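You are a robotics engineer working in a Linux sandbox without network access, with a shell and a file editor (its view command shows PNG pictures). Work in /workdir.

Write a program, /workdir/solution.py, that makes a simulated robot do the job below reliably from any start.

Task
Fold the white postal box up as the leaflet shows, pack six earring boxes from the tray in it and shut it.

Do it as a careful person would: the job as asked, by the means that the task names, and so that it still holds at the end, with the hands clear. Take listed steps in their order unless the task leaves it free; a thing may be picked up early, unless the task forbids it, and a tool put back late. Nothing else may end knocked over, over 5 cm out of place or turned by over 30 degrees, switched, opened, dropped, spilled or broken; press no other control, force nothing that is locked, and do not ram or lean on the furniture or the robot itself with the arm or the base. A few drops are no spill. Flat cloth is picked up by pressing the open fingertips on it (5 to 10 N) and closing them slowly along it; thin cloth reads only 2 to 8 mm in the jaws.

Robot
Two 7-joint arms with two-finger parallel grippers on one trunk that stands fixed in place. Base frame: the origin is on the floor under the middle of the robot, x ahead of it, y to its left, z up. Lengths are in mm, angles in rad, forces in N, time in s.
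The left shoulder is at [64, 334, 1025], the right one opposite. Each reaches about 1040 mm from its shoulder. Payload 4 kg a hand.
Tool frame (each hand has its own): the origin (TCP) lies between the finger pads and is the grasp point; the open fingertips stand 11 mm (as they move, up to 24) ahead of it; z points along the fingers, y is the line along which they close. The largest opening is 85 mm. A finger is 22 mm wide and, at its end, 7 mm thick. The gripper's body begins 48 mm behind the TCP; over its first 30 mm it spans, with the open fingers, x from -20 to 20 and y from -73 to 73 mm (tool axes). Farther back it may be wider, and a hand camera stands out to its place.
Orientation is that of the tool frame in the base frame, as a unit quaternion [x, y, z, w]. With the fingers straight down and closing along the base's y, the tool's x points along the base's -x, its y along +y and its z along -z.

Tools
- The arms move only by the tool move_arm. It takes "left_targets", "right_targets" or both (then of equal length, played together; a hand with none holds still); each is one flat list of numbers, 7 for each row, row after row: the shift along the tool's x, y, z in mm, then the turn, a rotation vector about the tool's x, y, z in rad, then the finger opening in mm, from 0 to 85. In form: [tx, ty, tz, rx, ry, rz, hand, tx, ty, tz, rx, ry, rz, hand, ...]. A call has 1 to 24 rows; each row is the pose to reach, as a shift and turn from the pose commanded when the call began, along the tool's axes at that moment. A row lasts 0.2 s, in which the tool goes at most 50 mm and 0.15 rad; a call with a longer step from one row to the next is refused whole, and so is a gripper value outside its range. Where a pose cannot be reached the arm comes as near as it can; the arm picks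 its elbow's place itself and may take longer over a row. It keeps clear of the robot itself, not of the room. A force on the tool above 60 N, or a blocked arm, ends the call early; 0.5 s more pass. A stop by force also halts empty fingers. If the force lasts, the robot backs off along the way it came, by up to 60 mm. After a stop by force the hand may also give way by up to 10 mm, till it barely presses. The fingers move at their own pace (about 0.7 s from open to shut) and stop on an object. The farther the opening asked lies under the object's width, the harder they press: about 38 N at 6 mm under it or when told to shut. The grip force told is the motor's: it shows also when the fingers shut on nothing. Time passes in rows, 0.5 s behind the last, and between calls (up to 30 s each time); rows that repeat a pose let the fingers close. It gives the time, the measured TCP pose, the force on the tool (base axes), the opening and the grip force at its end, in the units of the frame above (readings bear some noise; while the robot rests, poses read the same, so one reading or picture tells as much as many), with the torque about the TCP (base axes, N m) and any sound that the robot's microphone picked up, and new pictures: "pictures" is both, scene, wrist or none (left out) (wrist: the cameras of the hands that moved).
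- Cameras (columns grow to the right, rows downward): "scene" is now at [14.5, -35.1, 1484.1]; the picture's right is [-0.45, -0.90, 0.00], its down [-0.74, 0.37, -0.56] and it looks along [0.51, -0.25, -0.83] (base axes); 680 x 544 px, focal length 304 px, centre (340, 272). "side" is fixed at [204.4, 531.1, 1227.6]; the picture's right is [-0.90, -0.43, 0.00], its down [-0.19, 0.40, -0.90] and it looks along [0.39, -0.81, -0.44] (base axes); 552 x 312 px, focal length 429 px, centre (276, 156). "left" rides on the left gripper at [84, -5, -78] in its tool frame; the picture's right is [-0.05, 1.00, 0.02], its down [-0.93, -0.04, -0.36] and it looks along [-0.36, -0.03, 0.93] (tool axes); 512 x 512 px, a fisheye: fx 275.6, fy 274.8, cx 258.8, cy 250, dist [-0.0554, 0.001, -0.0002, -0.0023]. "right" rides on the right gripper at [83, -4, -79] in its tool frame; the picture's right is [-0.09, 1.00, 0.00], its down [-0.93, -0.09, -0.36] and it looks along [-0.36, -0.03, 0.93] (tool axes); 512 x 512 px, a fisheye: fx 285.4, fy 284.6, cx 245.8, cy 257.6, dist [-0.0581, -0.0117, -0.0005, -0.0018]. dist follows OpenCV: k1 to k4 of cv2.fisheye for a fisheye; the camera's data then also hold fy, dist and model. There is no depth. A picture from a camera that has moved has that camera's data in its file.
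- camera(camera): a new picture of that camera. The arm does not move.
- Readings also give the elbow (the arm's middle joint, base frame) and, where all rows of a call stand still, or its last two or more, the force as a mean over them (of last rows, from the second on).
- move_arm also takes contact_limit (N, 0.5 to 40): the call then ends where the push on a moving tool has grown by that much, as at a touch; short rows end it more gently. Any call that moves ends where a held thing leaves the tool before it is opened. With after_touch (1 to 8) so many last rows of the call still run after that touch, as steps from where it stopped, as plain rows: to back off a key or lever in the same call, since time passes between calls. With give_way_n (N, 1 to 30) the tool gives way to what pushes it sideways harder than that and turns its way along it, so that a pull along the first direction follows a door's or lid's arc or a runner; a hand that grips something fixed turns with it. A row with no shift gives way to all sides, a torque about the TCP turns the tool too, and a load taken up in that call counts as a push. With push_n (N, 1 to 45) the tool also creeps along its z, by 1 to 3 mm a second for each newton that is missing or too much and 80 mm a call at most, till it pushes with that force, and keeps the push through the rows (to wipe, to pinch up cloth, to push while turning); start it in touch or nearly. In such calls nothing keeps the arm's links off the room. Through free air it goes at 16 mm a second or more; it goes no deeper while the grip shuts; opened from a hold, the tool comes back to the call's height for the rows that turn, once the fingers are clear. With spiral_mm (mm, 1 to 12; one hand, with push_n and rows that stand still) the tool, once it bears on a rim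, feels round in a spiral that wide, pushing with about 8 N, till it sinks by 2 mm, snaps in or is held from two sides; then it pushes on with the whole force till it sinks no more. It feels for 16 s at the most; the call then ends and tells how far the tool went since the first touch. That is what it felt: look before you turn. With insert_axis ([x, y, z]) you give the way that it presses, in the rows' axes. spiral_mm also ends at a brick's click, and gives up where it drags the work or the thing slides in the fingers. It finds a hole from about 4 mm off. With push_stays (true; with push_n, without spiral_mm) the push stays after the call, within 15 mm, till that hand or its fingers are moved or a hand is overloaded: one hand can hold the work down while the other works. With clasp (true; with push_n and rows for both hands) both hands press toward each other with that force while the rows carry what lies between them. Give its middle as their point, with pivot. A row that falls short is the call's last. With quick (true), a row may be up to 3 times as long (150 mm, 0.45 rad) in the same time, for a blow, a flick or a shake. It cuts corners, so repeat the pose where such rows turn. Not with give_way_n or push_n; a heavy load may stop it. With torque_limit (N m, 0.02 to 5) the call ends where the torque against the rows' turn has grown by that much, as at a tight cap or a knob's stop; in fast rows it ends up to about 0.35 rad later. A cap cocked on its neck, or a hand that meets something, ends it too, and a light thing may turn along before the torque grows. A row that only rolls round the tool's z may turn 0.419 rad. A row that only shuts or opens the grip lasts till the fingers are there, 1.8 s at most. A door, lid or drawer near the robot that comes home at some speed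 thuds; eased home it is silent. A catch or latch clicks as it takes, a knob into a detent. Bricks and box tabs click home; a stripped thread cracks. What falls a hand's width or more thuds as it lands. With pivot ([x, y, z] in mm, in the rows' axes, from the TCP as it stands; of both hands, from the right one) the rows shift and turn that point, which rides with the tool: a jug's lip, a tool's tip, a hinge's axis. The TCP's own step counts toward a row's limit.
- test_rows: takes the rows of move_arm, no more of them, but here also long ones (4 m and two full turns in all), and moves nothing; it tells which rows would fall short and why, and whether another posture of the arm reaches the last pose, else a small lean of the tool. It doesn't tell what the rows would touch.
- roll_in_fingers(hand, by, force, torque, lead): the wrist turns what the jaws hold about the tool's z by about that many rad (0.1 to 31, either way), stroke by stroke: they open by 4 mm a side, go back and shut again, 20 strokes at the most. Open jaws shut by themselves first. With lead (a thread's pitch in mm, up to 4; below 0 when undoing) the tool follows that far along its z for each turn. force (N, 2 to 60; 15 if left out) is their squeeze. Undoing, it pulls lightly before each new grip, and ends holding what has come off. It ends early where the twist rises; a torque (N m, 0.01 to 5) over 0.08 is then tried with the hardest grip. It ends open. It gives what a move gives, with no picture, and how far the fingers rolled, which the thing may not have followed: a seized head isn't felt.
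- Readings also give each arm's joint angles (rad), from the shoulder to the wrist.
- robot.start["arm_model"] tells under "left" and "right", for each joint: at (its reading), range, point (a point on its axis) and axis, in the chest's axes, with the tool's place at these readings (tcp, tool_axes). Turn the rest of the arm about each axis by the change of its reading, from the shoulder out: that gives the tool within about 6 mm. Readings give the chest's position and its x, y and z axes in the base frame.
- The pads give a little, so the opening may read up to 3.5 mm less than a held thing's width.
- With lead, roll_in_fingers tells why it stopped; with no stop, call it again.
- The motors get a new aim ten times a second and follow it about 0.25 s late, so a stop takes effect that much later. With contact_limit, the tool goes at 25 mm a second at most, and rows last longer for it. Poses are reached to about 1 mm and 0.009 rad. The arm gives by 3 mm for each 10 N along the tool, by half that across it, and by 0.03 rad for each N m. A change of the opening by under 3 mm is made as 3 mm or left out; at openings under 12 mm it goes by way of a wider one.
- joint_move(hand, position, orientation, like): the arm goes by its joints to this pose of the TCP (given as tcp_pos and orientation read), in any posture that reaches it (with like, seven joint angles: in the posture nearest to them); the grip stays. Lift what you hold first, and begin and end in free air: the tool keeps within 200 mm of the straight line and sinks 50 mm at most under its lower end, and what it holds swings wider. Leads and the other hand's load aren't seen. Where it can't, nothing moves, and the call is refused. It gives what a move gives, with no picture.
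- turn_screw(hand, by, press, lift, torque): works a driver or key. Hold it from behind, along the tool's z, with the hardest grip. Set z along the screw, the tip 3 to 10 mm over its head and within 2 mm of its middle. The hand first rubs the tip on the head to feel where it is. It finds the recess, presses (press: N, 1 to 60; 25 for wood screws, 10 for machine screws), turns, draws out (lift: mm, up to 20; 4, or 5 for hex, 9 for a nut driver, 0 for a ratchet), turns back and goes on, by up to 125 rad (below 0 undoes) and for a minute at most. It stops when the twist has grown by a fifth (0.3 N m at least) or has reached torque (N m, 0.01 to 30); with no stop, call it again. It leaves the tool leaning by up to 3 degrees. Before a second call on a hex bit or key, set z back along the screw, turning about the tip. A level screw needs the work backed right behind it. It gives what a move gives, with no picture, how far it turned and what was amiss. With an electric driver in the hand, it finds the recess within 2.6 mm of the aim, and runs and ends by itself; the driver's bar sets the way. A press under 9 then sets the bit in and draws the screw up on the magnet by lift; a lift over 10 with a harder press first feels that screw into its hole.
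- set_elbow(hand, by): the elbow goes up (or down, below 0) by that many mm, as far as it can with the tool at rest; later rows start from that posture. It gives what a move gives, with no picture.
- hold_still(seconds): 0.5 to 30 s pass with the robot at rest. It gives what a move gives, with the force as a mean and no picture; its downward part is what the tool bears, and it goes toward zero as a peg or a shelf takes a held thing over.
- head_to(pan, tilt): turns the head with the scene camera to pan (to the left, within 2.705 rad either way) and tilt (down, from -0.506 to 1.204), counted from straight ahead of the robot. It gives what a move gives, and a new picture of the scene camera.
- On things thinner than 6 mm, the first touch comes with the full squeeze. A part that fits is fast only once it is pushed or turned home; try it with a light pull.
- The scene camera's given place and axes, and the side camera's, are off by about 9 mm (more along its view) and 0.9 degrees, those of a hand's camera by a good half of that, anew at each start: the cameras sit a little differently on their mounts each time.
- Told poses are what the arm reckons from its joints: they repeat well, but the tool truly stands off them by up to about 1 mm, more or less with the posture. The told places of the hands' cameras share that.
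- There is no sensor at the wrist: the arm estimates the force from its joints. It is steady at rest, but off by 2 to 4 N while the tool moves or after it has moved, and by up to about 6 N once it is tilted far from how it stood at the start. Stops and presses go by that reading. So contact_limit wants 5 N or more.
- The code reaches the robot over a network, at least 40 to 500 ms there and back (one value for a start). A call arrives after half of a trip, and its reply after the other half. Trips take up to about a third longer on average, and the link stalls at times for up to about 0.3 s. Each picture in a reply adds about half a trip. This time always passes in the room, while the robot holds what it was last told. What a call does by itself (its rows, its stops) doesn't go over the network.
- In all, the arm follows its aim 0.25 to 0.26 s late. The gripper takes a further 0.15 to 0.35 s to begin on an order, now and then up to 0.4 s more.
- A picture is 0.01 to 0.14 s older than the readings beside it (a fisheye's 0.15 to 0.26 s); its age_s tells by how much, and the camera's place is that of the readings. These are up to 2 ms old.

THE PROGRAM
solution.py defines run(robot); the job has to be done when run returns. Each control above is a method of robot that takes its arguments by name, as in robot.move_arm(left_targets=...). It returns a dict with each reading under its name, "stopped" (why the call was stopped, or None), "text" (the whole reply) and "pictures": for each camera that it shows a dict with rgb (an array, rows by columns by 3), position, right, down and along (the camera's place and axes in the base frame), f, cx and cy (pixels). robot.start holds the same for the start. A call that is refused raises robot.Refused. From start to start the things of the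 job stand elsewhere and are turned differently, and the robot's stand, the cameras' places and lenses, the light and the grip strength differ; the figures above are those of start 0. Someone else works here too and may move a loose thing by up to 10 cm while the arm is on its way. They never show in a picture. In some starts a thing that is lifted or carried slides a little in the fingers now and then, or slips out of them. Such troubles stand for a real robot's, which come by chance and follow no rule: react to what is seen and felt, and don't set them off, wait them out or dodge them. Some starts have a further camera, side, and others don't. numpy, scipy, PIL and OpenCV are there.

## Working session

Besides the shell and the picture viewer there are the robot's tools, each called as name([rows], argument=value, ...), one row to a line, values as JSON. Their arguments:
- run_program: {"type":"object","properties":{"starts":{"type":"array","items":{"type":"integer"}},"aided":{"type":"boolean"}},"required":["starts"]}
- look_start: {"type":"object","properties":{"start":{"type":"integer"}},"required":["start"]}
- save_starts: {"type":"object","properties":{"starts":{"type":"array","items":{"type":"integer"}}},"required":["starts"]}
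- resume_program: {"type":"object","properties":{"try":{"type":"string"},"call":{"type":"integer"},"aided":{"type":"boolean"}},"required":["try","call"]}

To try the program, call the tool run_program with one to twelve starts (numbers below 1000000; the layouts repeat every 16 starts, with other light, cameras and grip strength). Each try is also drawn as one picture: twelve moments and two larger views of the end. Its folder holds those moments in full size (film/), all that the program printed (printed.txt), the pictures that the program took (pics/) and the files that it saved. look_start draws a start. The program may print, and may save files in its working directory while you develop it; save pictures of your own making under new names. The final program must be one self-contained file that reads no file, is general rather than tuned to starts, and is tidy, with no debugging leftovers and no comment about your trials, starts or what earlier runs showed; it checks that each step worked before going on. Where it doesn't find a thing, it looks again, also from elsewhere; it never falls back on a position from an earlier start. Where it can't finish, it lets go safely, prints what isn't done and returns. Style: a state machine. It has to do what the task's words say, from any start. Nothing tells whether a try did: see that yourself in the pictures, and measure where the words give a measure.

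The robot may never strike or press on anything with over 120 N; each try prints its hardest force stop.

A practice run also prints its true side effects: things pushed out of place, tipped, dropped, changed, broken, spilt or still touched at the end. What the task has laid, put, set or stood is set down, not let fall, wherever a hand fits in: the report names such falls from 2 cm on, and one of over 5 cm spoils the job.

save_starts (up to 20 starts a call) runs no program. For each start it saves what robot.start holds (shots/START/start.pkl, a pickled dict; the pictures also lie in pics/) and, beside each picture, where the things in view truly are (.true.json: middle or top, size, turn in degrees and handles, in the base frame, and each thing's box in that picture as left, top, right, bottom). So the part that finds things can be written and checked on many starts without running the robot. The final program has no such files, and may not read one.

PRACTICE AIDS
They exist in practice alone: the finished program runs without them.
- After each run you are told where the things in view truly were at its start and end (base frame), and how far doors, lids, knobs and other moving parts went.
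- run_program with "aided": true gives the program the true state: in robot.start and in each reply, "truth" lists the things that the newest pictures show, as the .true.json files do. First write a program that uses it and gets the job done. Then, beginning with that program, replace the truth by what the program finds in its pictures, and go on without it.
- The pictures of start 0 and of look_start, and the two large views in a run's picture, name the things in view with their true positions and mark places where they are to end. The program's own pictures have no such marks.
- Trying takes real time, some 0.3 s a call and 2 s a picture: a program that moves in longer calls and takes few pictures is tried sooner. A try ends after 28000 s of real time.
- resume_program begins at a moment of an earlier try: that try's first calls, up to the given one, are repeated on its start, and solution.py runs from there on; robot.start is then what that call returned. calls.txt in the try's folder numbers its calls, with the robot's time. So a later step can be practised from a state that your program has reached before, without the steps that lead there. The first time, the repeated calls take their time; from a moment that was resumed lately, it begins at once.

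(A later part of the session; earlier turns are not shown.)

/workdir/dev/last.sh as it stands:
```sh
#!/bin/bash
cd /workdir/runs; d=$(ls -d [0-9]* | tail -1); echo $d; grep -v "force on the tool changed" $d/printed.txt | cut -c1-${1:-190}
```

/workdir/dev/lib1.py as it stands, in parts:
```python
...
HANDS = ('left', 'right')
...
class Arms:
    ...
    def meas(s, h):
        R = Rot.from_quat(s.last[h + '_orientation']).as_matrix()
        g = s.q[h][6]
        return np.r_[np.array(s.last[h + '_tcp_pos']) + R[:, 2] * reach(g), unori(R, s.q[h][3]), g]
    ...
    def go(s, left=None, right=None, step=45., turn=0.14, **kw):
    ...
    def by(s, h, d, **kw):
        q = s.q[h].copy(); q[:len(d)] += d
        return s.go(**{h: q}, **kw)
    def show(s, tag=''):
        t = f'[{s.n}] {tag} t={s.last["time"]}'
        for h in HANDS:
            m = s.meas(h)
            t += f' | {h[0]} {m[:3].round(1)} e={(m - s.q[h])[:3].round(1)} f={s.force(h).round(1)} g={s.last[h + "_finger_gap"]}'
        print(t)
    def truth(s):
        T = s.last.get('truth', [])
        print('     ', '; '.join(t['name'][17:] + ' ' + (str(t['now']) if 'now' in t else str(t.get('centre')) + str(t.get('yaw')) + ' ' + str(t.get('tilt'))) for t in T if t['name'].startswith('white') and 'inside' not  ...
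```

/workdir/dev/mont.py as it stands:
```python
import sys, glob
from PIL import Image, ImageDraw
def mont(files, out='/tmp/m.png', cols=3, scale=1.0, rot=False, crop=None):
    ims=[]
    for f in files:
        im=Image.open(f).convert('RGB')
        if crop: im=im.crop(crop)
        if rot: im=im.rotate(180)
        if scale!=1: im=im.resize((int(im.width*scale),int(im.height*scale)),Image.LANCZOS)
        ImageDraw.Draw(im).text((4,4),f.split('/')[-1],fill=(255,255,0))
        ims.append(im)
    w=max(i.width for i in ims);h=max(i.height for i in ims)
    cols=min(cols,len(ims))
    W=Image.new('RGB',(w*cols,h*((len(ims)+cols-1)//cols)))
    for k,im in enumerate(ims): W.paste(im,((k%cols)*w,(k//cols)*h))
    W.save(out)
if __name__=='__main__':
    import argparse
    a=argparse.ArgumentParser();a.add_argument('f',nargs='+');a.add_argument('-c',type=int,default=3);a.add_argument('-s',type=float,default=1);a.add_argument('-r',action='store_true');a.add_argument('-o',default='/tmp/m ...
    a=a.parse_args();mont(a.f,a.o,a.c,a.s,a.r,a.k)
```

```bash
/workdir/dev/last.sh 100
```

```text
006_start1
[2]  t=9.3 | l [411.8 100.1 949.8] e=[-0.2  0.1 -0.2] f=[ 0.7 -0.3 -0.3] g=50.4 | r [ 412.  -299.9  
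[3]  t=11.4 | l [412.6  12.3 746.4] e=[ 0.6  0.3 -0.6] f=[-0.3  0.4 -0.3] g=50.4 | r [ 411.1 -157.8 
[4] touch r t=12.8 | l [412.2  12.1 747.1] e=[0.2 0.1 0.1] f=[-0.3  0.1  0.1] g=50.4 | r [ 411.9 -15
[5] press r t=14.6 | l [411.9  12.1 747.2] e=[-0.1  0.1  0.2] f=[-0.2  0.2  0.1] g=50.4 | r [ 411.8 
[6] touch l t=16.1 | l [411.5  12.4 737.6] e=[0. 0. 0.] f=[ 0.4  0.  -0.6] g=50.4 | r [ 411.9 -158.2
zt 737.6075710500091
[7] near t=17.2 | l [412.3   3.4 737.4] e=[ 0.3 -0.1 -0.2] f=[ 0.   0.  -0.8] g=50.4 | r [ 411.9 -15
[8] in t=18.8 | l [412.6   0.7 737.4] e=[ 0.6  4.2 -0.2] f=[-0.3  4.6  0.5] g=50.4 | r [ 411.9 -158.
[9] a5 t=19.7 | l [412.8   0.6 738.1] e=[ 0.8  4.1 -2.3] f=[-0.4  4.6 -1.4] g=50.4 | r [ 411.9 -158.
       [413.0, -138.0, 739.0]-90.0 0; left side 0.8; right side 0.0; left back ear 0.0; front wall 0
[10] a10 t=20.7 | l [412.9   0.6 740.6] e=[ 0.9  4.3 -2.6] f=[ 0.7  4.8 -3.7] g=50.4 | r [ 411.9 -15
       [413.0, -138.0, 739.0]-90.0 0; left side 4.7; right side 0.0; left back ear 0.0; front wall 0
[11] a20 t=22.1 | l [412.9  -5.1 748.4] e=[ 0.9 -0.2 -0.1] f=[ 0.4 -0.5 -1.4] g=50.4 | r [ 412.  -15
       [413.0, -138.0, 739.0]-90.0 0; left side -0.0; right side 0.0; left back ear 0.0; front wall 
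[12] a30 t=23.2 | l [412.5  -7.6 753.2] e=[ 0.5 -0.6 -0.4] f=[ 2.  -0.3 -1.1] g=50.4 | r [ 412.  -15
       [413.0, -138.0, 739.0]-90.0 0; left side -0.0; right side 0.0; front wall 0.0; left back ear 
[13] a45 t=24.7 | l [412.8 -11.5 759.8] e=[ 0.8  0.3 -0.4] f=[ 0.6 -0.6 -1. ] g=50.4 | r [ 412.  -15
       [413.0, -138.0, 739.0]-90.0 0; left side -0.0; right side 0.0; front wall 0.0; back wall 0.0;
[14] a60 t=26.0 | l [412.8 -18.1 762.1] e=[ 0.8  0.1 -0.5] f=[ 1.   0.  -0.9] g=50.4 | r [ 412.  -15
       [413.0, -138.0, 739.0]-90.0 0; left side 0.0; right side 0.0; front wall 0.0; back wall 0.0; 
[15] a75 t=27.5 | l [412.7 -25.3 762.3] e=[ 0.7  0.5 -0.3] f=[-0.4 -0.1 -1.8] g=50.4 | r [ 412.1 -15
       [413.0, -138.0, 739.0]-90.0 0; left side 0.0; right side 0.0; front wall 0.0; back wall 0.0; 
[16] a90 t=28.9 | l [412.7 -34.7 762.7] e=[ 0.7 -0.7  0.1] f=[-0.3  0.3 -1.7] g=50.4 | r [ 412.1 -15
       [413.0, -138.0, 739.0]-90.0 0; left side 0.0; right side 0.0; front wall 0.0; back wall 0.0; 
[17] dv0 t=29.9 | l [412.7 -34.5 762.6] e=[ 0.7 -0.5 -0.5] f=[-0.4  0.6 -1.9] g=50.4 | r [ 412.1 -15
       [413.0, -138.0, 739.0]-90.0 0; left side 0.0; right side 0.0; front wall 0.0; back wall 0.0; 
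[18] back t=31.3 | l [412.9   7.1 762.9] e=[ 0.9  0.1 -0.2] f=[-0.1 -0.7 -0.6] g=50.4 | r [ 412.1 -1
       [413.0, -138.0, 739.0]-90.0 0; left side 0.0; right side 0.0; front wall 0.0; back wall 0.0; 
[19] dv8 t=34.2 | l [412.5 -42.1 762.4] e=[ 0.5 -0.1 -0.7] f=[ 0.9  0.3 -0.5] g=50.4 | r [ 412.4 -15
       [413.0, -138.0, 739.0]-90.0 0; left side 0.0; right side 0.0; front wall 0.0; back wall 0.0; 
[20] back t=36.0 | l [412.7   6.6 763.5] e=[ 0.7 -0.4  0.4] f=[ 0.6 -0.3 -1.5] g=50.4 | r [ 412.4 -1
       [413.0, -138.0, 739.0]-90.0 0; left side 0.0; right side 0.0; front wall 0.0; back wall 0.0; 
[21] dv16 t=39.2 | l [412.7 -50.2 762.9] e=[ 0.7 -0.2 -0.2] f=[ 0.6  0.4 -0.6] g=50.4 | r [ 412.5 -1
       [413.0, -137.0, 739.0]-90.0 0; left side 0.0; right side 0.0; front wall 0.0; back wall 0.0; 
[22] back t=40.8 | l [412.2   6.8 763.1] e=[ 0.2 -0.2 -0. ] f=[ 1.  -2.7 -0.1] g=50.4 | r [ 412.5 -1
       [413.0, -137.0, 739.0]-90.0 0; left side 0.0; right side 0.0; front wall 0.0; back wall 0.0; 
[23] dv24 t=44.3 | l [412.7 -58.1 762.9] e=[ 0.7 -0.1 -0.2] f=[ 1.3 -0.9 -1.1] g=50.4 | r [ 412.6 -1
       [413.0, -137.0, 739.0]-90.0 0; left side 0.0; right side 0.0; front wall 0.0; back wall 0.0; 
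[24] back t=46.1 | l [412.3   7.8 762.8] e=[ 0.3  0.8 -0.3] f=[-1.1 -1.3 -1.1] g=50.4 | r [ 412.6 -1
       [413.0, -137.0, 739.0]-90.0 0; left side 0.0; right side 0.0; front wall 0.0; back wall 0.0; 
[25]  t=67.9 | l [412.6   7.4 762.8] e=[ 0.6  0.4 -0.3] f=[-0.2 -1.8 -1.3] g=50.4 | r [ 412.7 -156.6
       [413.0, -137.0, 739.0]-89.0 0; left side 0.0; right side 0.0; front wall 0.0; back wall 0.0; 
```

```bash
cd /workdir/dev
python3 - <<'EOF'
s=open('lib1.py').read()
s=s.replace("""    def show(s, tag=''):
        t = f'[{s.n}] {tag} t={s.last["time"]}'
        for h in HANDS:""","""    def show(s, tag='', hs=HANDS):
        t = f'[{s.n}] {tag} t={s.last["time"]}'
        for h in HANDS:
            if h[0] not in [k[0] for k in hs]: continue""")
open('lib1.py','w').write(s)
EOF
cat > e2.py <<'EOF'
def run(robot):
    A = Arms(robot)
    cx, cy, z0 = 412, -138, 737
    A.go(left=[cx, 100, 950, 90, 0, 0, 50], right=[cx, -300, 950, -90, 0, 0, 0])
    A.go(left=[cx, cy + 150, z0 + 10, 90, 0, 0, 50], right=[cx, cy - 20, z0 + 12, -90, 0, -15, 0])
    A.by('right', [0, 0, -30], contact_limit=6)
    A.go(right=[A.q['right']] * 5, push_n=35, push_stays=True); A.show('press r')
    A.by('left', [0, 0, -30], contact_limit=6)
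    zt = A.meas('left')[2]
    A.go(left=[cx, cy + 128.5 + 11 + 2, zt, 90, 0, 0, 50], step=5); A.show('near', 'l')
    for k in range(4):
        A.by('left', [0, -3.5, 0], step=2); A.show('in', 'l')
    for a in (5, 10, 15, 20, 30, 45, 60, 75, 90):
        r = 25 + 10 * min(1, max(0, (a - 15) / 45))
        t = math.radians(a)
        A.go(left=[cx, cy + 91.5 + r * math.cos(t) + 1.5 * math.sin(t) + 11, zt + min(32 * math.sin(t), 22), 90, 0, 0, 50], step=3, pictures='wrist' if a in (10, 30, 60, 90) else 'none'); A.show(f'a{a}', 'l'); A.truth()
    for dv in (0, 8, 16, 24):
        A.go(left=[cx, cy + 93 + 11 - dv, zt + 22, 90, 0, 0, 50], step=5, pictures='wrist'); A.show(f'dv{dv}', 'l'); A.truth()
        A.go(left=[cx, cy + 145, zt + 22, 90, 0, 0, 50], step=15, pictures='wrist'); A.show('back', 'l'); A.truth()
    robot.hold_still(seconds=20)
    A.by('left', [0, 0, 0], pictures='both'); A.show(); A.truth()
EOF
cat lib1.py e2.py > ../solution.py
```

```text
(no output)
```

run_program(starts=[1], aided=true)

```text
start 1: the program ran to its end; ended at 75 s after 30 calls; force stops 0; side effects: post box is still touched; picture: runs/007_start1/film.png
truly, at the start (base frame, mm): white postal box middle [412.0, -138.0, 739.0], turned -90.0 degrees; earring box middle [409.0, -324.0, 749.0], turned -1.0 degrees; white postal box inside top [414.0, -138.0, 740.0], turned -90.0 degrees; earring box middle [477.0, -338.0, 749.0], turned 33.0 degrees; earring box middle [410.0, -404.0, 749.0], turned 84.0 degrees; earring box middle [473.0, -401.0, 749.0], turned -71.0 degrees; earring box middle [570.0, -402.0, 749.0], turned -66.0 degrees; earring box middle [556.0, -318.0, 749.0], turned 87.0 degrees; white postal box left side middle [412.0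, -28.0, 739.0], turned to 0.0 degrees (shut 90.0, open 0.0); white postal box left front ear middle [323.0, -29.0, 739.0], turned to 0.0 degrees (shut 90.0, open 0.0); white postal box left back ear middle [499.0, -28.0, 739.0], turned to 0.0 degrees (shut 90.0, open 0.0); white postal box front wall middle [325.0, -139.0, 739.0], turned to -0.0 degrees (shut 90.0, open 0.0); white postal box wall top middle [303.0, -139.0, 739.0], turned to -0.0 degrees (shut 90.0, open 0.0); white postal box inner wall middle [281.0, -139.0, 739.0], turned to 0.0 degrees (shut 90.0, open 0.0); white postal box back wall middle [500.0, -138.0, 739.0], turned to -0.0 degrees (shut 90.0, open 0.0); white postal box left lid wing middle [585.0, -37.0, 739.0], turned to 0.0 degrees (shut 90.0, open 0.0)
truly, at the end (base frame, mm): white postal box middle [414.0, -137.0, 739.0], turned -90.0 degrees; earring box middle [409.0, -324.0, 749.0], turned -1.0 degrees; white postal box inside top [415.0, -137.0, 740.0], turned -90.0 degrees; earring box middle [477.0, -338.0, 749.0], turned 33.0 degrees; earring box middle [410.0, -404.0, 749.0], turned 84.0 degrees; earring box middle [473.0, -401.0, 749.0], turned -71.0 degrees; earring box middle [570.0, -402.0, 749.0], turned -66.0 degrees; earring box middle [556.0, -318.0, 749.0], turned 87.0 degrees; white postal box left side middle [413.0, -39.0, 756.0], turned to 69.3 degrees (shut 90.0, open 0.0); white postal box right side middle [414.0, -247.0, 739.0], turned to 0.0 degrees (shut 90.0, open 0.0); white postal box front wall middle [326.0, -138.0, 739.0], turned to 0.0 degrees (shut 90.0, open 0.0); white postal box back wall middle [501.0, -137.0, 739.0], turned to 0.0 degrees (shut 90.0, open 0.0); white postal box left back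 ear middle [500.0, -38.0, 756.0], turned to -1.2 degrees (shut 90.0, open 0.0); white postal box left front ear middle [324.0, -40.0, 756.0], turned to -1.2 degrees (shut 90.0, open 0.0); white postal box wall top middle [304.0, -138.0, 739.0], turned to -0.0 degrees (shut 90.0, open 0.0); white postal box right back ear middle [501.0, -246.0, 739.0], turned to 0.0 degrees (shut 90.0, open 0.0)
truly, parts that move: white postal box left side turns from 90 (shut) to 0 (open) degrees: 0 at the start, 0 to 135.2 on the way, 69.3 at the end; white postal box left front ear turns from 90 (shut) to 0 (open) degrees: 0 at the start, -1.4 to 0 on the way, -1.2 at the end; white postal box left back ear turns from 90 (shut) to 0 (open) degrees: 0 at the start, -1.4 to 0 on the way, -1.2 at the end; white postal box front wall turns from 90 (shut) to 0 (open) degrees: -0 at the start, -0 to -0 on the way, 0 at the end; white postal box wall top turns from 90 (shut) to 0 (open) degrees: -0 at the start, -0 to -0 on the way, -0 at the end; white postal box inner wall turns from 90 (shut) to 0 (open) degrees: 0 at the start, 0 to 0 on the way, 0 at the end; white postal box back wall turns from 90 (shut) to 0 (open) degrees: -0 at the start, -0 to -0 on the way, 0 at the end; white postal box left lid wing turns from 90 (shut) to 0 (open) degrees: 0 at the start, 0 to 0 on the way, 0 at the end
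 row 4 (left hand): the held thing left the tool; the commanded pose is now the measured one']
[21] dv0 t=35.3 | l [411.3 -29.9 748.7] e=[0. 0. 0.] f=[ 1.8  0.1 -0.7] g=49.1
       [413.0, -138.0, 739.0]-90.0 0; left side 82.8; left front ear 0.0; right side 0.0; left back ear 0.0; front wall -0.0; back wall 0.0; wall top -0.0; right back ear 0.0
[22] back t=36.9 | l [412.1   6.6 759.7] e=[ 0.1 -0.4  0.1] f=[ 1.1 -1.4 -1.4] g=49.1
       [413.0, -138.0, 739.0]-90.0 0; left side 47.3; right side 0.0; front wall 0.0; back wall 0.0; left front ear 0.0; left back ear 0.0; wall top -0.0; right back ear 0.0
[23] dv8 t=39.8 | l [412.7 -38.4 759.9] e=[0.7 3.6 0.3] f=[-0.7  5.9  0.7] g=49.1
       [413.0, -138.0, 739.0]-90.0 0; left side 99.0; right side 0.0; left back ear 0.0; left front ear 0.0; front wall -0.0; back wall 0.0; wall top -0.0; right back ear 0.0
[24] back t=42.2 | l [412.7   6.  759.1] e=[ 0.7 -1.  -0.5] f=[ 1.7 -0.8 -0.5] g=49.1
       [413.0, -138.0, 739.0]-90.0 0; left side 50.7; right side 0.0; front wall -0.0; back wall 0.0; left back ear 0.0; left front ear 0.0; wall top -0.0; right back ear 0.0
[25] dv16 t=45.4 | l [412.9 -46.7 757.9] e=[ 0.9  3.3 -1.7] f=[ 0.8  5.8 -0.3] g=49.1
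       [413.0, -138.0, 739.0]-90.0 0; left side 122.6; right side 0.0; left back ear 0.0; left front ear 0.0; front wall -0.0; back wall 0.0; wall top -0.0; right back ear 0.0
[26] back t=47.1 | l [412.9   6.3 759.6] e=[ 0.9 -0.7  0. ] f=[ 1.3 -1.4  0.3] g=49.1
       [413.0, -138.0, 739.0]-90.0 0; left side 61.7; right side 0.0; front wall -0.0; back wall 0.0; left back ear 0.0; left front ear 0.0; wall top -0.0; right back ear 0.0
[27] dv24 t=50.5 | l [413.3 -54.1 758.5] e=[ 1.3  3.9 -1.1] f=[1.3 8.3 1. ] g=49.1
       [413.0, -138.0, 739.0]-90.0 0; left side 135.2; right side 0.0; left back ear -1.4; left front ear -1.4; front wall -0.0; back wall 0.0; wall top -0.0; right back ear 0.0
[28] back t=52.4 | l [412.3   6.  759.4] e=[ 0.3 -1.  -0.2] f=[ 1.5 -0.7 -0.5] g=49.1
       [413.0, -138.0, 739.0]-90.0 0; left side 69.3; right side 0.0; front wall -0.0; back wall 0.0; left back ear -1.2; left front ear -1.2; wall top -0.0; right back ear 0.0
[29]  t=74.2 | l [412.4   5.9 759.1] e=[ 0.4 -1.1 -0.5] f=[ 1.7 -0.7 -0.6] g=49.1 | r [ 413.3 -156.6  741.7] e=[1.1 1.1 0. ] f=[-2.2 -5.1 34.5] g=0.0
       [414.0, -137.0, 739.0]-90.0 0; left side 69.3; right side 0.0; front wall 0.0; back wall 0.0; left back ear -1.2; left front ear -1.2; wall top -0.0; right back ear 0.0
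```

```bash
/workdir/dev/last.sh 95 | head -30
```

```text
007_start1
[5] press r t=13.9 | l [411.8  12.  747.2] e=[-0.2 -0.   0.2] f=[0.5 0.4 0.2] g=50.4 | r [ 412.
[7] near t=16.7 | l [411.8   3.2 737.7] e=[-0.2 -0.3  0.1] f=[ 0.6  0.3 -1.9] g=50.4
[8] in t=18.0 | l [411.7   0.6 737.4] e=[-0.3  0.6 -0.2] f=[0.6 2.6 2.2] g=50.4
[9] in t=19.2 | l [411.8   0.5 737.4] e=[-0.2  4.  -0.2] f=[0.2 8.  3.4] g=50.8
[10] in t=20.4 | l [411.9   0.5 737.4] e=[-0.1  7.5 -0.2] f=[-0.4 12.3  4.8] g=50.8
[11] in t=21.6 | l [411.9   0.5 737.4] e=[-0.1 11.  -0.2] f=[-0.5 18.5  6.5] g=51.1
[12] a5 t=22.5 | l [411.6   0.4 737.7] e=[-0.4 10.9 -2.7] f=[ 0.5 17.5  1.1] g=50.8
       [413.0, -138.0, 739.0]-90.0 0; left side 0.1; right side 0.0; left back ear 0.0; left fr
[13] a10 t=23.4 | l [411.4   0.4 739.2] e=[-0.6 11.  -4. ] f=[ 1.7 15.1 -0.9] g=50.4
       [413.0, -138.0, 739.0]-90.0 0; left side 2.5; right side 0.0; left back ear 0.0; left fr
[14] a15 t=24.5 | l [411.6   0.  742.2] e=[-0.4 11.  -3.7] f=[ 0.6 14.7 -2.5] g=50.4
       [413.0, -138.0, 739.0]-90.0 0; left side 7.3; right side 0.0; front wall 0.0; left back 
[15] a20 t=25.4 | l [411.8  -0.2 744.3] e=[-0.2 10.3 -4.2] f=[-0.3 14.1 -3.3] g=50.4
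       [413.0, -138.0, 739.0]-90.0 0; left side 10.3; right side 0.0; front wall -0.0; left bac
[16] a30 t=26.7 | l [411.7  -1.8 749.8] e=[-0.3  8.4 -3.8] f=[-0.5 11.5 -3.1] g=50.4
       [413.0, -138.0, 739.0]-90.0 0; left side 19.4; right side 0.0; front wall 0.0; back wall
[17] a45 t=28.1 | l [412.1  -5.1 757.7] e=[ 0.1  6.9 -1.9] f=[-0.5 10.9 -1.4] g=50.4
       [413.0, -138.0, 739.0]-90.0 0; left side 32.8; right side 0.0; front wall 0.0; back wall
[18] a60 t=29.3 | l [412.1  -6.2 758.8] e=[ 0.1 10.5 -0.8] f=[-1.3 15.5  4. ] g=50.8
       [413.0, -138.0, 739.0]-90.0 0; left side 35.3; right side 0.0; front wall -0.0; back wal
[19] a75 t=31.2 | l [412.4 -12.1 765.1] e=[ 0.4 12.9  5.5] f=[-2.6 22.4 16.1] g=52.0
       [413.0, -138.0, 739.0]-90.0 0; left side 49.2; right side 0.0; front wall -0.0; back wal
[20] a90 t=33.3 | l [412.4 -37.6 774.3] e=[0. 0. 0.] f=[-3.   2.6 24.3] g=52.0
       [413.0, -138.0, 739.0]-90.0 0; left side 92.5; right side 0.0; front wall -0.0; back wal
   note: ['stopped in row 4 (left hand): the held thing left the tool; the commanded pose is no
[21] dv0 t=35.3 | l [411.3 -29.9 748.7] e=[0. 0. 0.] f=[ 1.8  0.1 -0.7] g=49.1
       [413.0, -138.0, 739.0]-90.0 0; left side 82.8; left front ear 0.0; right side 0.0; left 
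[22] back t=36.9 | l [412.1   6.6 759.7] e=[ 0.1 -0.4  0.1] f=[ 1.1 -1.4 -1.4] g=49.1
       [413.0, -138.0, 739.0]-90.0 0; left side 47.3; right side 0.0; front wall 0.0; back wall
```

```bash
cd /workdir/dev
python3 - <<'EOF'
s=open('lib1.py').read()
s=s[:s.index("    def truth(s):")]+'''    def truth(s, *keys):
        T = s.last.get('truth', [])
        print('     ', '; '.join(t['name'][17:] + ' ' + (str(t['now']) if 'now' in t else str(t.get('centre')) + str(t.get('yaw')) + ' ' + str(t.get('tilt'))) for t in T if t['name'].startswith('white') and 'inside' not in t['name'] and (abs(t.get('now', 1)) > 0.3)))
'''
open('lib1.py','w').write(s)
EOF
cat > e2.py <<'EOF'
def run(robot):
    A = Arms(robot)
    cx, cy, z0 = 412, -138, 737
    A.go(left=[cx, 100, 950, 90, 0, 0, 50], right=[cx, -300, 950, -90, 0, 0, 0])
    A.go(left=[cx, cy + 150, z0 + 10, 90, 0, 0, 50], right=[cx, cy - 40, z0 + 12, -90, 0, -15, 0])
    A.by('right', [0, 0, -30], contact_limit=6)
    A.go(right=[A.q['right']] * 5, push_n=35, push_stays=True); A.show('press r')
    A.by('left', [0, 0, -30], contact_limit=6)
    zt = A.meas('left')[2]
    A.go(left=[cx, cy + 128.5 + 11 + 2, zt, 90, 0, 0, 50], step=5)
    def P(a, r, pre=0, up=0):
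        t = math.radians(a)
        return [cx, cy + 91.5 + r * math.cos(t) + 1.5 * math.sin(t) + 11 - pre, zt + 1.5 + r * math.sin(t) - 1.5 * math.cos(t) + up, 90, 0, 0, 50]
    A.go(left=[P(0, 37, 10), P(10, 37, 10, 2), P(20, 37, 9, 2), P(30, 37, 8, 2), P(45, 37, 6, 0), P(60, 37, 4, -1), P(75, 37, 3, -3), P(90, 28, 3)], step=4, pictures='wrist'); A.show('', 'l'); A.truth()
    def cyc(top, hold=0):
        A.go(left=[P(a, 28) for a in list(range(90, top, 15)) + [top]], step=8, pictures='wrist'); A.show(f'top {top}', 'l'); A.truth()
        if hold: A.last = robot.hold_still(seconds=hold); A.show('held', 'l'); A.truth()
        A.go(left=[P(a, 28) for a in list(range(top, 90, -15)) + [90]] + [P(90, 28, -25)], step=8); A.show('back', 'l'); A.truth()
    cyc(120); cyc(120); cyc(120, 20); cyc(140); cyc(160); cyc(175); cyc(185); cyc(195); cyc(195, 20)
    A.by('left', [0, 0, 0], pictures='both'); A.show(); A.truth()
EOF
cat lib1.py e2.py > ../solution.py
```

```text
(no output)
```

run_program(starts=[1], aided=true)

```text
start 1: the program ran to its end; ended at 110 s after 29 calls; force stops 0; side effects: post box is still touched; picture: runs/008_start1/film.png
truly, at the start (base frame, mm): white postal box middle [412.0, -138.0, 739.0], turned -90.0 degrees; earring box middle [409.0, -324.0, 749.0], turned -1.0 degrees; white postal box inside top [414.0, -138.0, 740.0], turned -90.0 degrees; earring box middle [477.0, -338.0, 749.0], turned 33.0 degrees; earring box middle [410.0, -404.0, 749.0], turned 84.0 degrees; earring box middle [473.0, -401.0, 749.0], turned -71.0 degrees; earring box middle [570.0, -402.0, 749.0], turned -66.0 degrees; earring box middle [556.0, -318.0, 749.0], turned 87.0 degrees; white postal box left side middle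 [412.0, -28.0, 739.0], turned to 0.0 degrees (shut 90.0, open 0.0); white postal box left front ear middle [323.0, -29.0, 739.0], turned to 0.0 degrees (shut 90.0, open 0.0); white postal box left back ear middle [499.0, -28.0, 739.0], turned to 0.0 degrees (shut 90.0, open 0.0); white postal box front wall middle [325.0, -139.0, 739.0], turned to -0.0 degrees (shut 90.0, open 0.0); white postal box wall top middle [303.0, -139.0, 739.0], turned to -0.0 degrees (shut 90.0, open 0.0); white postal box inner wall middle [281.0, -139.0, 739.0], turned to 0.0 degrees (shut 90.0, open 0.0); white postal box back wall middle [500.0, -138.0, 739.0], turned to -0.0 degrees (shut 90.0, open 0.0); white postal box left lid wing middle [585.0, -37.0, 739.0], turned to 0.0 degrees (shut 90.0, open 0.0)
truly, at the end (base frame, mm): white postal box middle [414.0, -136.0, 739.0], turned -89.0 degrees; earring box middle [409.0, -324.0, 749.0], turned -1.0 degrees; white postal box inside top [416.0, -136.0, 740.0], turned -89.0 degrees; earring box middle [477.0, -338.0, 749.0], turned 33.0 degrees; earring box middle [410.0, -404.0, 749.0], turned 84.0 degrees; earring box middle [473.0, -401.0, 749.0], turned -71.0 degrees; earring box middle [570.0, -402.0, 749.0], turned -66.0 degrees; earring box middle [556.0, -318.0, 749.0], turned 87.0 degrees; white postal box left side middle [413.0, -26.0, 742.0], turned to 10.6 degrees (shut 90.0, open 0.0); white postal box right side middle [415.0, -246.0, 739.0], turned to 0.0 degrees (shut 90.0, open 0.0); white postal box left front ear middle [324.0, -28.0, 742.0], turned to 0.0 degrees (shut 90.0, open 0.0); white postal box left back ear middle [500.0, -26.0, 742.0], turned to 0.0 degrees (shut 90.0, open 0.0); white postal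 box front wall middle [326.0, -137.0, 739.0], turned to 0.0 degrees (shut 90.0, open 0.0); white postal box back wall middle [502.0, -135.0, 739.0], turned to 0.0 degrees (shut 90.0, open 0.0); white postal box right front ear middle [327.0, -247.0, 739.0], turned to -0.0 degrees (shut 90.0, open 0.0); white postal box right back ear middle [502.0, -245.0, 739.0], turned to 0.0 degrees (shut 90.0, open 0.0)
truly, parts that move: white postal box left side turns from 90 (shut) to 0 (open) degrees: 0 at the start, 0 to 10.6 on the way, 10.6 at the end; white postal box left front ear turns from 90 (shut) to 0 (open) degrees: 0 at the start, 0 to 0 on the way, 0 at the end; white postal box left back ear turns from 90 (shut) to 0 (open) degrees: 0 at the start, 0 to 0 on the way, 0 at the end; white postal box front wall turns from 90 (shut) to 0 (open) degrees: -0 at the start, -0 to -0 on the way, 0 at the end; white postal box wall top turns from 90 (shut) to 0 (open) degrees: -0 at the start, -0 to -0 on the way, -0 at the end; white postal box inner wall turns from 90 (shut) to 0 (open) degrees: 0 at the start, 0 to 0 on the way, 0 at the end; white postal box back wall turns from 90 (shut) to 0 (open) degrees: -0 at the start, -0 to -0 on the way, 0 at the end; white postal box left lid wing turns from 90 (shut) to 0 (open) degrees: 0 at the start, 0 to 0 on the way, 0 at the end
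8 -48.6 764.2] e=[ 0.8 -0.4  0.4] f=[ 0.3 -0.2 -1.5] g=50.4
       [413.0, -137.0, 739.0]-90.0 0; left side 10.6
[14] back t=55.1 | l [412.4  -9.7 767.2] e=[ 0.4 -0.7  0.4] f=[ 0.8 -0.4 -1.7] g=50.4
       [413.0, -137.0, 739.0]-89.0 0; left side 10.6
[15] top 140 t=57.4 | l [412.5 -56.8 757.2] e=[ 0.5 -0.8 -0.7] f=[1.1 0.6 0.1] g=50.4
       [413.0, -137.0, 739.0]-89.0 0; left side 10.6
[16] back t=60.1 | l [412.4  -9.8 767.2] e=[ 0.4 -0.8  0.4] f=[ 1.  -2.  -1.1] g=50.4
       [413.0, -137.0, 739.0]-89.0 0; left side 10.6
[17] top 160 t=62.6 | l [412.3 -62.1 749.5] e=[ 0.3 -0.8 -0.3] f=[ 0.4 -0.2  0.2] g=50.4
       [413.0, -137.0, 739.0]-89.0 0; left side 10.6
[18] back t=65.7 | l [412.3  -9.8 766.9] e=[ 0.3 -0.8  0.1] f=[ 0.1 -0.1 -1.8] g=50.4
       [413.0, -137.0, 739.0]-89.0 0; left side 10.6
[19] top 175 t=68.4 | l [412.5 -63.6 742.2] e=[ 0.5 -0.3 -0.5] f=[ 0.8 -1.1 -0.6] g=50.4
       [413.0, -137.0, 739.0]-89.0 0; left side 10.6
[20] back t=71.5 | l [412.3  -9.9 766.8] e=[ 0.3 -0.9 -0. ] f=[-0.2 -3.  -0.2] g=50.4
       [413.0, -137.0, 739.0]-89.0 0; left side 10.6
[21] top 185 t=74.5 | l [412.2 -63.8 740. ] e=[ 0.2 -0.3  2.1] f=[-1.5  1.5  5. ] g=50.8
       [414.0, -136.0, 739.0]-89.0 0; left side 10.6
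[22] back t=77.8 | l [412.3  -9.9 767. ] e=[ 0.3 -0.9  0.2] f=[ 0.  -1.4 -1.3] g=50.4
       [414.0, -136.0, 739.0]-89.0 0; left side 10.6
[23] top 195 t=81.3 | l [412.6 -64.4 740.1] e=[ 0.6 -1.4  7.1] f=[-2.1  1.3 13. ] g=51.1
       [414.0, -136.0, 739.0]-89.0 0; left side 10.6
   note: ['stopped in row 5 (left hand): the held thing left the tool; the commanded pose is now the measured one']
[24] back t=83.0 | l [412.4 -59.4 754.2] e=[0. 0. 0.] f=[ 0.4 -2.1 -1.6] g=59.9
       [414.0, -136.0, 739.0]-89.0 0; left side 10.6
[25] top 195 t=86.0 | l [412.7 -63.4 740.1] e=[ 0.7 -0.4  7.1] f=[-1.4  2.9 12. ] g=51.7
       [414.0, -136.0, 739.0]-89.0 0; left side 10.6
[25] held t=106.8 | l [412.9 -63.3 740.1] e=[ 0.9 -0.3  7.1] f=[-0.4  2.6 12.6] g=51.7
       [414.0, -136.0, 739.0]-89.0 0; left side 10.6
   note: ['stopped in row 5 (left hand): the held thing left the tool; the commanded pose is now the measured one']
[26] back t=108.2 | l [412.2 -58.2 754.2] e=[0. 0. 0.] f=[ 1.6 -0.6 -0.4] g=50.0
       [414.0, -136.0, 739.0]-89.0 0; left side 10.6
[27]  t=109.2 | l [411.8 -58.2 754.5] e=[-0.4  0.   0.3] f=[ 1.4 -0.4  0.1] g=50.0 | r [ 413.7 -175.6  741.8] e=[1.8 2.4 0. ] f=[-2.6 -4.9 33.1] g=0.0
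       [414.0, -136.0, 739.0]-89.0 0; left side 10.6
```

```bash
/workdir/dev/last.sh 125 | head -20
```

```text
008_start1
[5] press r t=14.7 | l [411.2  11.8 747.2] e=[-0.8 -0.2  0.2] f=[-1.4  0.4  0.6] g=50.4 | r [ 411.9 -177.9  741.7] e=[0. 0. 0
[8]  t=22.2 | l [412.1 -37.8 767.2] e=[ 0.1 -0.8  0.4] f=[ 0.1  0.1 -1.8] g=50.4
       [413.0, -138.0, 739.0]-90.0 0; left side 10.6
[9] top 120 t=23.7 | l [412.1 -49.2 763.3] e=[ 0.1 -1.  -0.5] f=[ 0.3 -0.6  0.1] g=50.4
       [413.0, -138.0, 739.0]-90.0 0; left side 10.6
[10] back t=25.9 | l [412.8  -9.7 767. ] e=[ 0.8 -0.7  0.2] f=[ 0.4 -1.  -0.8] g=50.4
       [413.0, -138.0, 739.0]-90.0 0; left side 10.6
[11] top 120 t=27.9 | l [412.4 -48.7 764.1] e=[ 0.4 -0.5  0.3] f=[ 0.   0.7 -0.4] g=50.4
       [413.0, -138.0, 739.0]-90.0 0; left side 10.6
[12] back t=30.1 | l [412.6  -9.9 767.2] e=[ 0.6 -0.9  0.4] f=[ 1.1 -1.5 -1.1] g=50.4
       [413.0, -138.0, 739.0]-90.0 0; left side 10.6
[13] top 120 t=32.1 | l [412.5 -48.7 764.1] e=[ 0.5 -0.5  0.3] f=[ 0.5 -0.4 -1.5] g=50.4
       [413.0, -138.0, 739.0]-90.0 0; left side 10.6
[13] held t=52.9 | l [412.8 -48.6 764.2] e=[ 0.8 -0.4  0.4] f=[ 0.3 -0.2 -1.5] g=50.4
       [413.0, -137.0, 739.0]-90.0 0; left side 10.6
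[14] back t=55.1 | l [412.4  -9.7 767.2] e=[ 0.4 -0.7  0.4] f=[ 0.8 -0.4 -1.7] g=50.4
       [413.0, -137.0, 739.0]-89.0 0; left side 10.6
[15] top 140 t=57.4 | l [412.5 -56.8 757.2] e=[ 0.5 -0.8 -0.7] f=[1.1 0.6 0.1] g=50.4
       [413.0, -137.0, 739.0]-89.0 0; left side 10.6
```

```bash
cd /workdir/dev
python3 - <<'EOF'
s=open('e2.py').read()
a=s.index("    A.go(left=[P(0, 37, 10)"); b=s.index("    def cyc")
s=s[:a]+'''    A.go(left=[P(0, 37, 10), P(10, 37, 10, 2), P(18, 37, 9, 2)], step=4); A.show('s1', 'l'); A.truth()
    A.go(left=[P(18, 37, -5), P(0, 37, -5)], step=8); A.show('rel', 'l'); A.truth()
    A.go(left=[P(0, 37, 8), P(15, 37, 8, -3), P(30, 37, 7, -4)], step=4); A.show('s2', 'l'); A.truth()
    A.go(left=[P(45, 37, 6, -6), P(60, 37, 4, -6), P(75, 37, 3, -8), P(90, 28, 3)], step=4, pictures='wrist'); A.show('', 'l'); A.truth()
'''+s[b:]
s=s.replace("cyc(120); cyc(120); cyc(120, 20); cyc(140); cyc(160); cyc(175); cyc(185); cyc(195); cyc(195, 20)","cyc(125); cyc(125); cyc(125, 20); cyc(145); cyc(160); cyc(175); cyc(185); cyc(195)")
open('e2.py','w').write(s)
EOF
cat lib1.py e2.py > ../solution.py
```

```text
(no output)
```

run_program(starts=[1], aided=true)

```text
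start 1: the program ran to its end; ended at 84 s after 29 calls; force stops 0; side effects: post box is still touched; post box left side is still touched; picture: runs/009_start1/film.png
truly, at the start (base frame, mm): white postal box middle [412.0, -138.0, 739.0], turned -90.0 degrees; earring box middle [409.0, -324.0, 749.0], turned -1.0 degrees; white postal box inside top [414.0, -138.0, 740.0], turned -90.0 degrees; earring box middle [477.0, -338.0, 749.0], turned 33.0 degrees; earring box middle [410.0, -404.0, 749.0], turned 84.0 degrees; earring box middle [473.0, -401.0, 749.0], turned -71.0 degrees; earring box middle [570.0, -402.0, 749.0], turned -66.0 degrees; earring box middle [556.0, -318.0, 749.0], turned 87.0 degrees; white postal box left side middle [412.0, -28.0, 739.0], turned to 0.0 degrees (shut 90.0, open 0.0); white postal box left front ear middle [323.0, -29.0, 739.0], turned to 0.0 degrees (shut 90.0, open 0.0); white postal box left back ear middle [499.0, -28.0, 739.0], turned to 0.0 degrees (shut 90.0, open 0.0); white postal box front wall middle [325.0, -139.0, 739.0], turned to -0.0 degrees (shut 90.0, open 0.0); white postal box wall top middle [303.0, -139.0, 739.0], turned to -0.0 degrees (shut 90.0, open 0.0); white postal box inner wall middle [281.0, -139.0, 739.0], turned to 0.0 degrees (shut 90.0, open 0.0); white postal box back wall middle [500.0, -138.0, 739.0], turned to -0.0 degrees (shut 90.0, open 0.0); white postal box left lid wing middle [585.0, -37.0, 739.0], turned to 0.0 degrees (shut 90.0, open 0.0)
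truly, at the end (base frame, mm): white postal box middle [414.0, -137.0, 739.0], turned -90.0 degrees; earring box middle [409.0, -324.0, 749.0], turned -1.0 degrees; white postal box inside top [415.0, -137.0, 740.0], turned -90.0 degrees; earring box middle [477.0, -338.0, 749.0], turned 33.0 degrees; earring box middle [410.0, -404.0, 749.0], turned 84.0 degrees; earring box middle [473.0, -401.0, 749.0], turned -71.0 degrees; earring box middle [570.0, -402.0, 749.0], turned -66.0 degrees; earring box middle [556.0, -318.0, 749.0], turned 87.0 degrees; white postal box left side middle [413.0, -55.0, 755.0], turned to 118.9 degrees (shut 90.0, open 0.0); white postal box right side middle [414.0, -247.0, 739.0], turned to 0.0 degrees (shut 90.0, open 0.0); white postal box left front ear middle [330.0, -42.0, 762.0], turned to -41.0 degrees (shut 90.0, open 0.0); white postal box left back ear middle [495.0, -42.0, 761.0], turned to -41.0 degrees (shut 90.0, open 0.0); white postal box front wall middle [326.0, -138.0, 739.0], turned to 0.0 degrees (shut 90.0, open 0.0); white postal box back wall middle [501.0, -137.0, 739.0], turned to 0.0 degrees (shut 90.0, open 0.0); white postal box right back ear middle [501.0, -246.0, 739.0], turned to 0.0 degrees (shut 90.0, open 0.0); white postal box right front ear middle [326.0, -248.0, 739.0], turned to -0.0 degrees (shut 90.0, open 0.0)
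truly, parts that move: white postal box left side turns from 90 (shut) to 0 (open) degrees: 0 at the start, 0 to 161.2 on the way, 118.9 at the end; white postal box left front ear turns from 90 (shut) to 0 (open) degrees: 0 at the start, -78.9 to 0 on the way, -41 at the end; white postal box left back ear turns from 90 (shut) to 0 (open) degrees: 0 at the start, -78.9 to 0 on the way, -41 at the end; white postal box front wall turns from 90 (shut) to 0 (open) degrees: -0 at the start, -0 to -0 on the way, 0 at the end; white postal box wall top turns from 90 (shut) to 0 (open) degrees: -0 at the start, -0 to -0 on the way, -0 at the end; white postal box inner wall turns from 90 (shut) to 0 (open) degrees: 0 at the start, 0 to 0 on the way, 0 at the end; white postal box back wall turns from 90 (shut) to 0 (open) degrees: -0 at the start, -0 to -0 on the way, 0 at the end; white postal box left lid wing turns from 90 (shut) to 0 (open) degrees: 0 at the start, 0 to 0 on the way, 0 at the end
l [411.7 -55.6 758.5] e=[-0.3  2.   2.1] f=[-1.7  9.7  6.2] g=50.8
       [413.0, -137.0, 739.0]-90.0 0; left side 137.9; left front ear -5.6; left back ear -5.5
[19] back t=65.8 | l [411.2 -11.1 767.1] e=[-0.8 -2.1  0. ] f=[ 1.6 -1.6 -0.5] g=50.0
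       [413.0, -137.0, 739.0]-90.0 0; left side 77.7; left front ear -0.8; left back ear -0.8
[20] top 160 t=68.4 | l [412.2 -57.2 756.1] e=[0.2 4.1 6. ] f=[-1.9 12.5 14.5] g=52.0
       [413.0, -137.0, 739.0]-90.0 0; left side 143.0; left front ear -15.8; left back ear -15.7
   note: ['stopped in row 5 (left hand): the held thing left the tool; the commanded pose is now the measured one']
[21] back t=70.0 | l [411.3 -45.8 765.7] e=[0. 0. 0.] f=[-0.3  0.5  0.8] g=50.0
       [413.0, -137.0, 739.0]-90.0 0; left side 114.3; left front ear -9.1; left back ear -9.1
[22] top 175 t=72.3 | l [412.8 -58.9 753.8] e=[ 0.8  4.4 10.8] f=[-2.7 10.8 21.5] g=52.7
       [413.0, -137.0, 739.0]-90.0 0; left side 148.2; left back ear -30.7; left front ear -30.8
   note: ['stopped in row 6 (left hand): the held thing left the tool; the commanded pose is now the measured one']
[23] back t=74.2 | l [411.8 -42.8 765.5] e=[0. 0. 0.] f=[-1.1 -0.2 -1.1] g=50.0
       [413.0, -137.0, 739.0]-90.0 0; left side 109.6; left front ear -29.1; left back ear -29.1
[24] top 185 t=76.7 | l [413.5 -61.7 748.5] e=[ 1.5  1.8 10.3] f=[-1.9  9.4 20.6] g=52.4
       [413.0, -137.0, 739.0]-90.0 0; left side 160.5; left back ear -77.3; left front ear -77.3
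   note: ['stopped in row 6 (left hand): the held thing left the tool; the commanded pose is now the measured one']
[25] back t=78.5 | l [411.8 -47.  764.5] e=[0. 0. 0.] f=[-0.4 -0.4  0.1] g=50.0
       [413.0, -137.0, 739.0]-90.0 0; left side 117.7; left front ear -38.1; left back ear -38.1
[26] top 195 t=81.2 | l [413.4 -61.7 747.9] e=[ 1.4  1.2 14.6] f=[-4.  11.5 27.4] g=53.3
       [414.0, -137.0, 739.0]-90.0 0; left side 161.2; left back ear -78.9; left front ear -78.9
   note: ['stopped in row 7 (left hand): the held thing left the tool; the commanded pose is now the measured one']
[27] back t=83.1 | l [411.4 -48.  764.8] e=[0. 0. 0.] f=[ 0.2 -2.3 -0.6] g=50.0
       [414.0, -137.0, 739.0]-90.0 0; left side 119.1; left front ear -41.0; left back ear -41.0
[28]  t=84.0 | l [411.4 -47.9 764.8] e=[-0.   0.1  0. ] f=[ 0.  -1.7 -0.5] g=50.0 | r [ 413.2 -176.7  741.7] e=[1.  1.3 0.1] f=[-2.3 -5.1 35. ] g=0.0
       [414.0, -137.0, 739.0]-90.0 0; left side 118.9; left front ear -41.0; left back ear -41.0
```

```bash
/workdir/dev/last.sh 125 | head -24
```

```text
009_start1
[5] press r t=13.9 | l [411.3  12.  747. ] e=[-0.7  0.   0. ] f=[ 0.5  0.6 -0.2] g=50.4 | r [ 412.3 -178.1  741.6] e=[0. 0. 0
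[8] s1 t=18.9 | l [413.1  -0.7 747.6] e=[ 1.1  8.2 -3.5] f=[ 1.   8.3 -4.5] g=50.4
       [413.0, -138.0, 739.0]-90.0 0; left side 14.9
[9] rel t=20.5 | l [412.8   7.  737.6] e=[ 0.8  0.5 -0. ] f=[-0.6 -0.7 -0.9] g=50.4
       [413.0, -138.0, 739.0]-90.0 0
[10] s2 t=23.0 | l [412.7  -0.9 748.5] e=[ 0.7  8.9 -3.8] f=[ 0.4 11.  -4.2] g=50.4
       [413.0, -138.0, 739.0]-90.0 0; left side 16.8
[11]  t=26.5 | l [413.7 -37.1 775.3] e=[ 1.7 -0.1  8.2] f=[-1.4  3.5 14.8] g=49.1
       [413.0, -138.0, 739.0]-90.0 0; left side 93.1
   note: ['stopped in row 3 (left hand): the held thing left the tool; the commanded pose is now the measured one']
[12] top 125 t=28.3 | l [413.  -39.9 765.4] e=[0. 0. 0.] f=[0.9 2.3 2.3] g=48.4
       [413.0, -138.0, 739.0]-90.0 0; left side 101.0
[13] back t=30.9 | l [411.  -11.  766.4] e=[-1.  -2.  -0.7] f=[ 0.4 -0.9 -0.9] g=50.0
       [413.0, -138.0, 739.0]-90.0 0; left side 55.9
[14] top 125 t=33.1 | l [411.7 -50.6 763. ] e=[-0.3 -0.3  0.1] f=[-0.7  3.4  1.5] g=50.0
       [413.0, -138.0, 739.0]-90.0 0; left side 123.9
[15] back t=35.5 | l [411.7 -10.8 766.9] e=[-0.3 -1.8 -0.2] f=[-0.8 -0.2 -0.4] g=50.0
       [413.0, -138.0, 739.0]-90.0 0; left side 63.4
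[16] top 125 t=37.7 | l [411.8 -50.2 762.6] e=[-0.2  0.1 -0.3] f=[0.8 5.5 0.4] g=50.0
       [413.0, -138.0, 739.0]-90.0 0; left side 123.7
[16] held t=58.5 | l [412.  -50.3 762.4] e=[-0.   0.  -0.5] f=[1.4 5.  0. ] g=50.0
       [413.0, -137.0, 739.0]-90.0 0; left side 124.8
[17] back t=60.9 | l [411.7 -11.1 767.2] e=[-0.3 -2.1  0.1] f=[-0.1 -0.3 -1.1] g=50.0
```

```bash
/workdir/dev/last.sh 125 | sed -n 20,28p; cd /workdir/runs/009_start1; ls pics/*png | tr '\n' ' '; python3 ../../dev/mont.py -r -c 3 $(ls pics/*left.png | sed -n '2p;5p;6p;7p;9p;11p')
```

```text
[16] top 125 t=37.7 | l [411.8 -50.2 762.6] e=[-0.2  0.1 -0.3] f=[0.8 5.5 0.4] g=50.0
       [413.0, -138.0, 739.0]-90.0 0; left side 123.7
[16] held t=58.5 | l [412.  -50.3 762.4] e=[-0.   0.  -0.5] f=[1.4 5.  0. ] g=50.0
       [413.0, -137.0, 739.0]-90.0 0; left side 124.8
[17] back t=60.9 | l [411.7 -11.1 767.2] e=[-0.3 -2.1  0.1] f=[-0.1 -0.3 -1.1] g=50.0
       [413.0, -137.0, 739.0]-90.0 0; left side 74.0
[18] top 145 t=63.2 | l [411.7 -55.6 758.5] e=[-0.3  2.   2.1] f=[-1.7  9.7  6.2] g=50.8
       [413.0, -137.0, 739.0]-90.0 0; left side 137.9; left front ear -5.6; left back ear -5.5
[19] back t=65.8 | l [411.2 -11.1 767.1] e=[-0.8 -2.1  0. ] f=[ 1.6 -1.6 -0.5] g=50.0
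pics/000_left.png pics/000_right.png pics/000_scene.png pics/000_side.png pics/015_left.png pics/016_left.png pics/019_left.png pics/022_left.png pics/026_left.png pics/029_left.png pics/031_left.png pics/034_left.png pics/037_left.png pics/039_left.png pics/039_scene.png 
```

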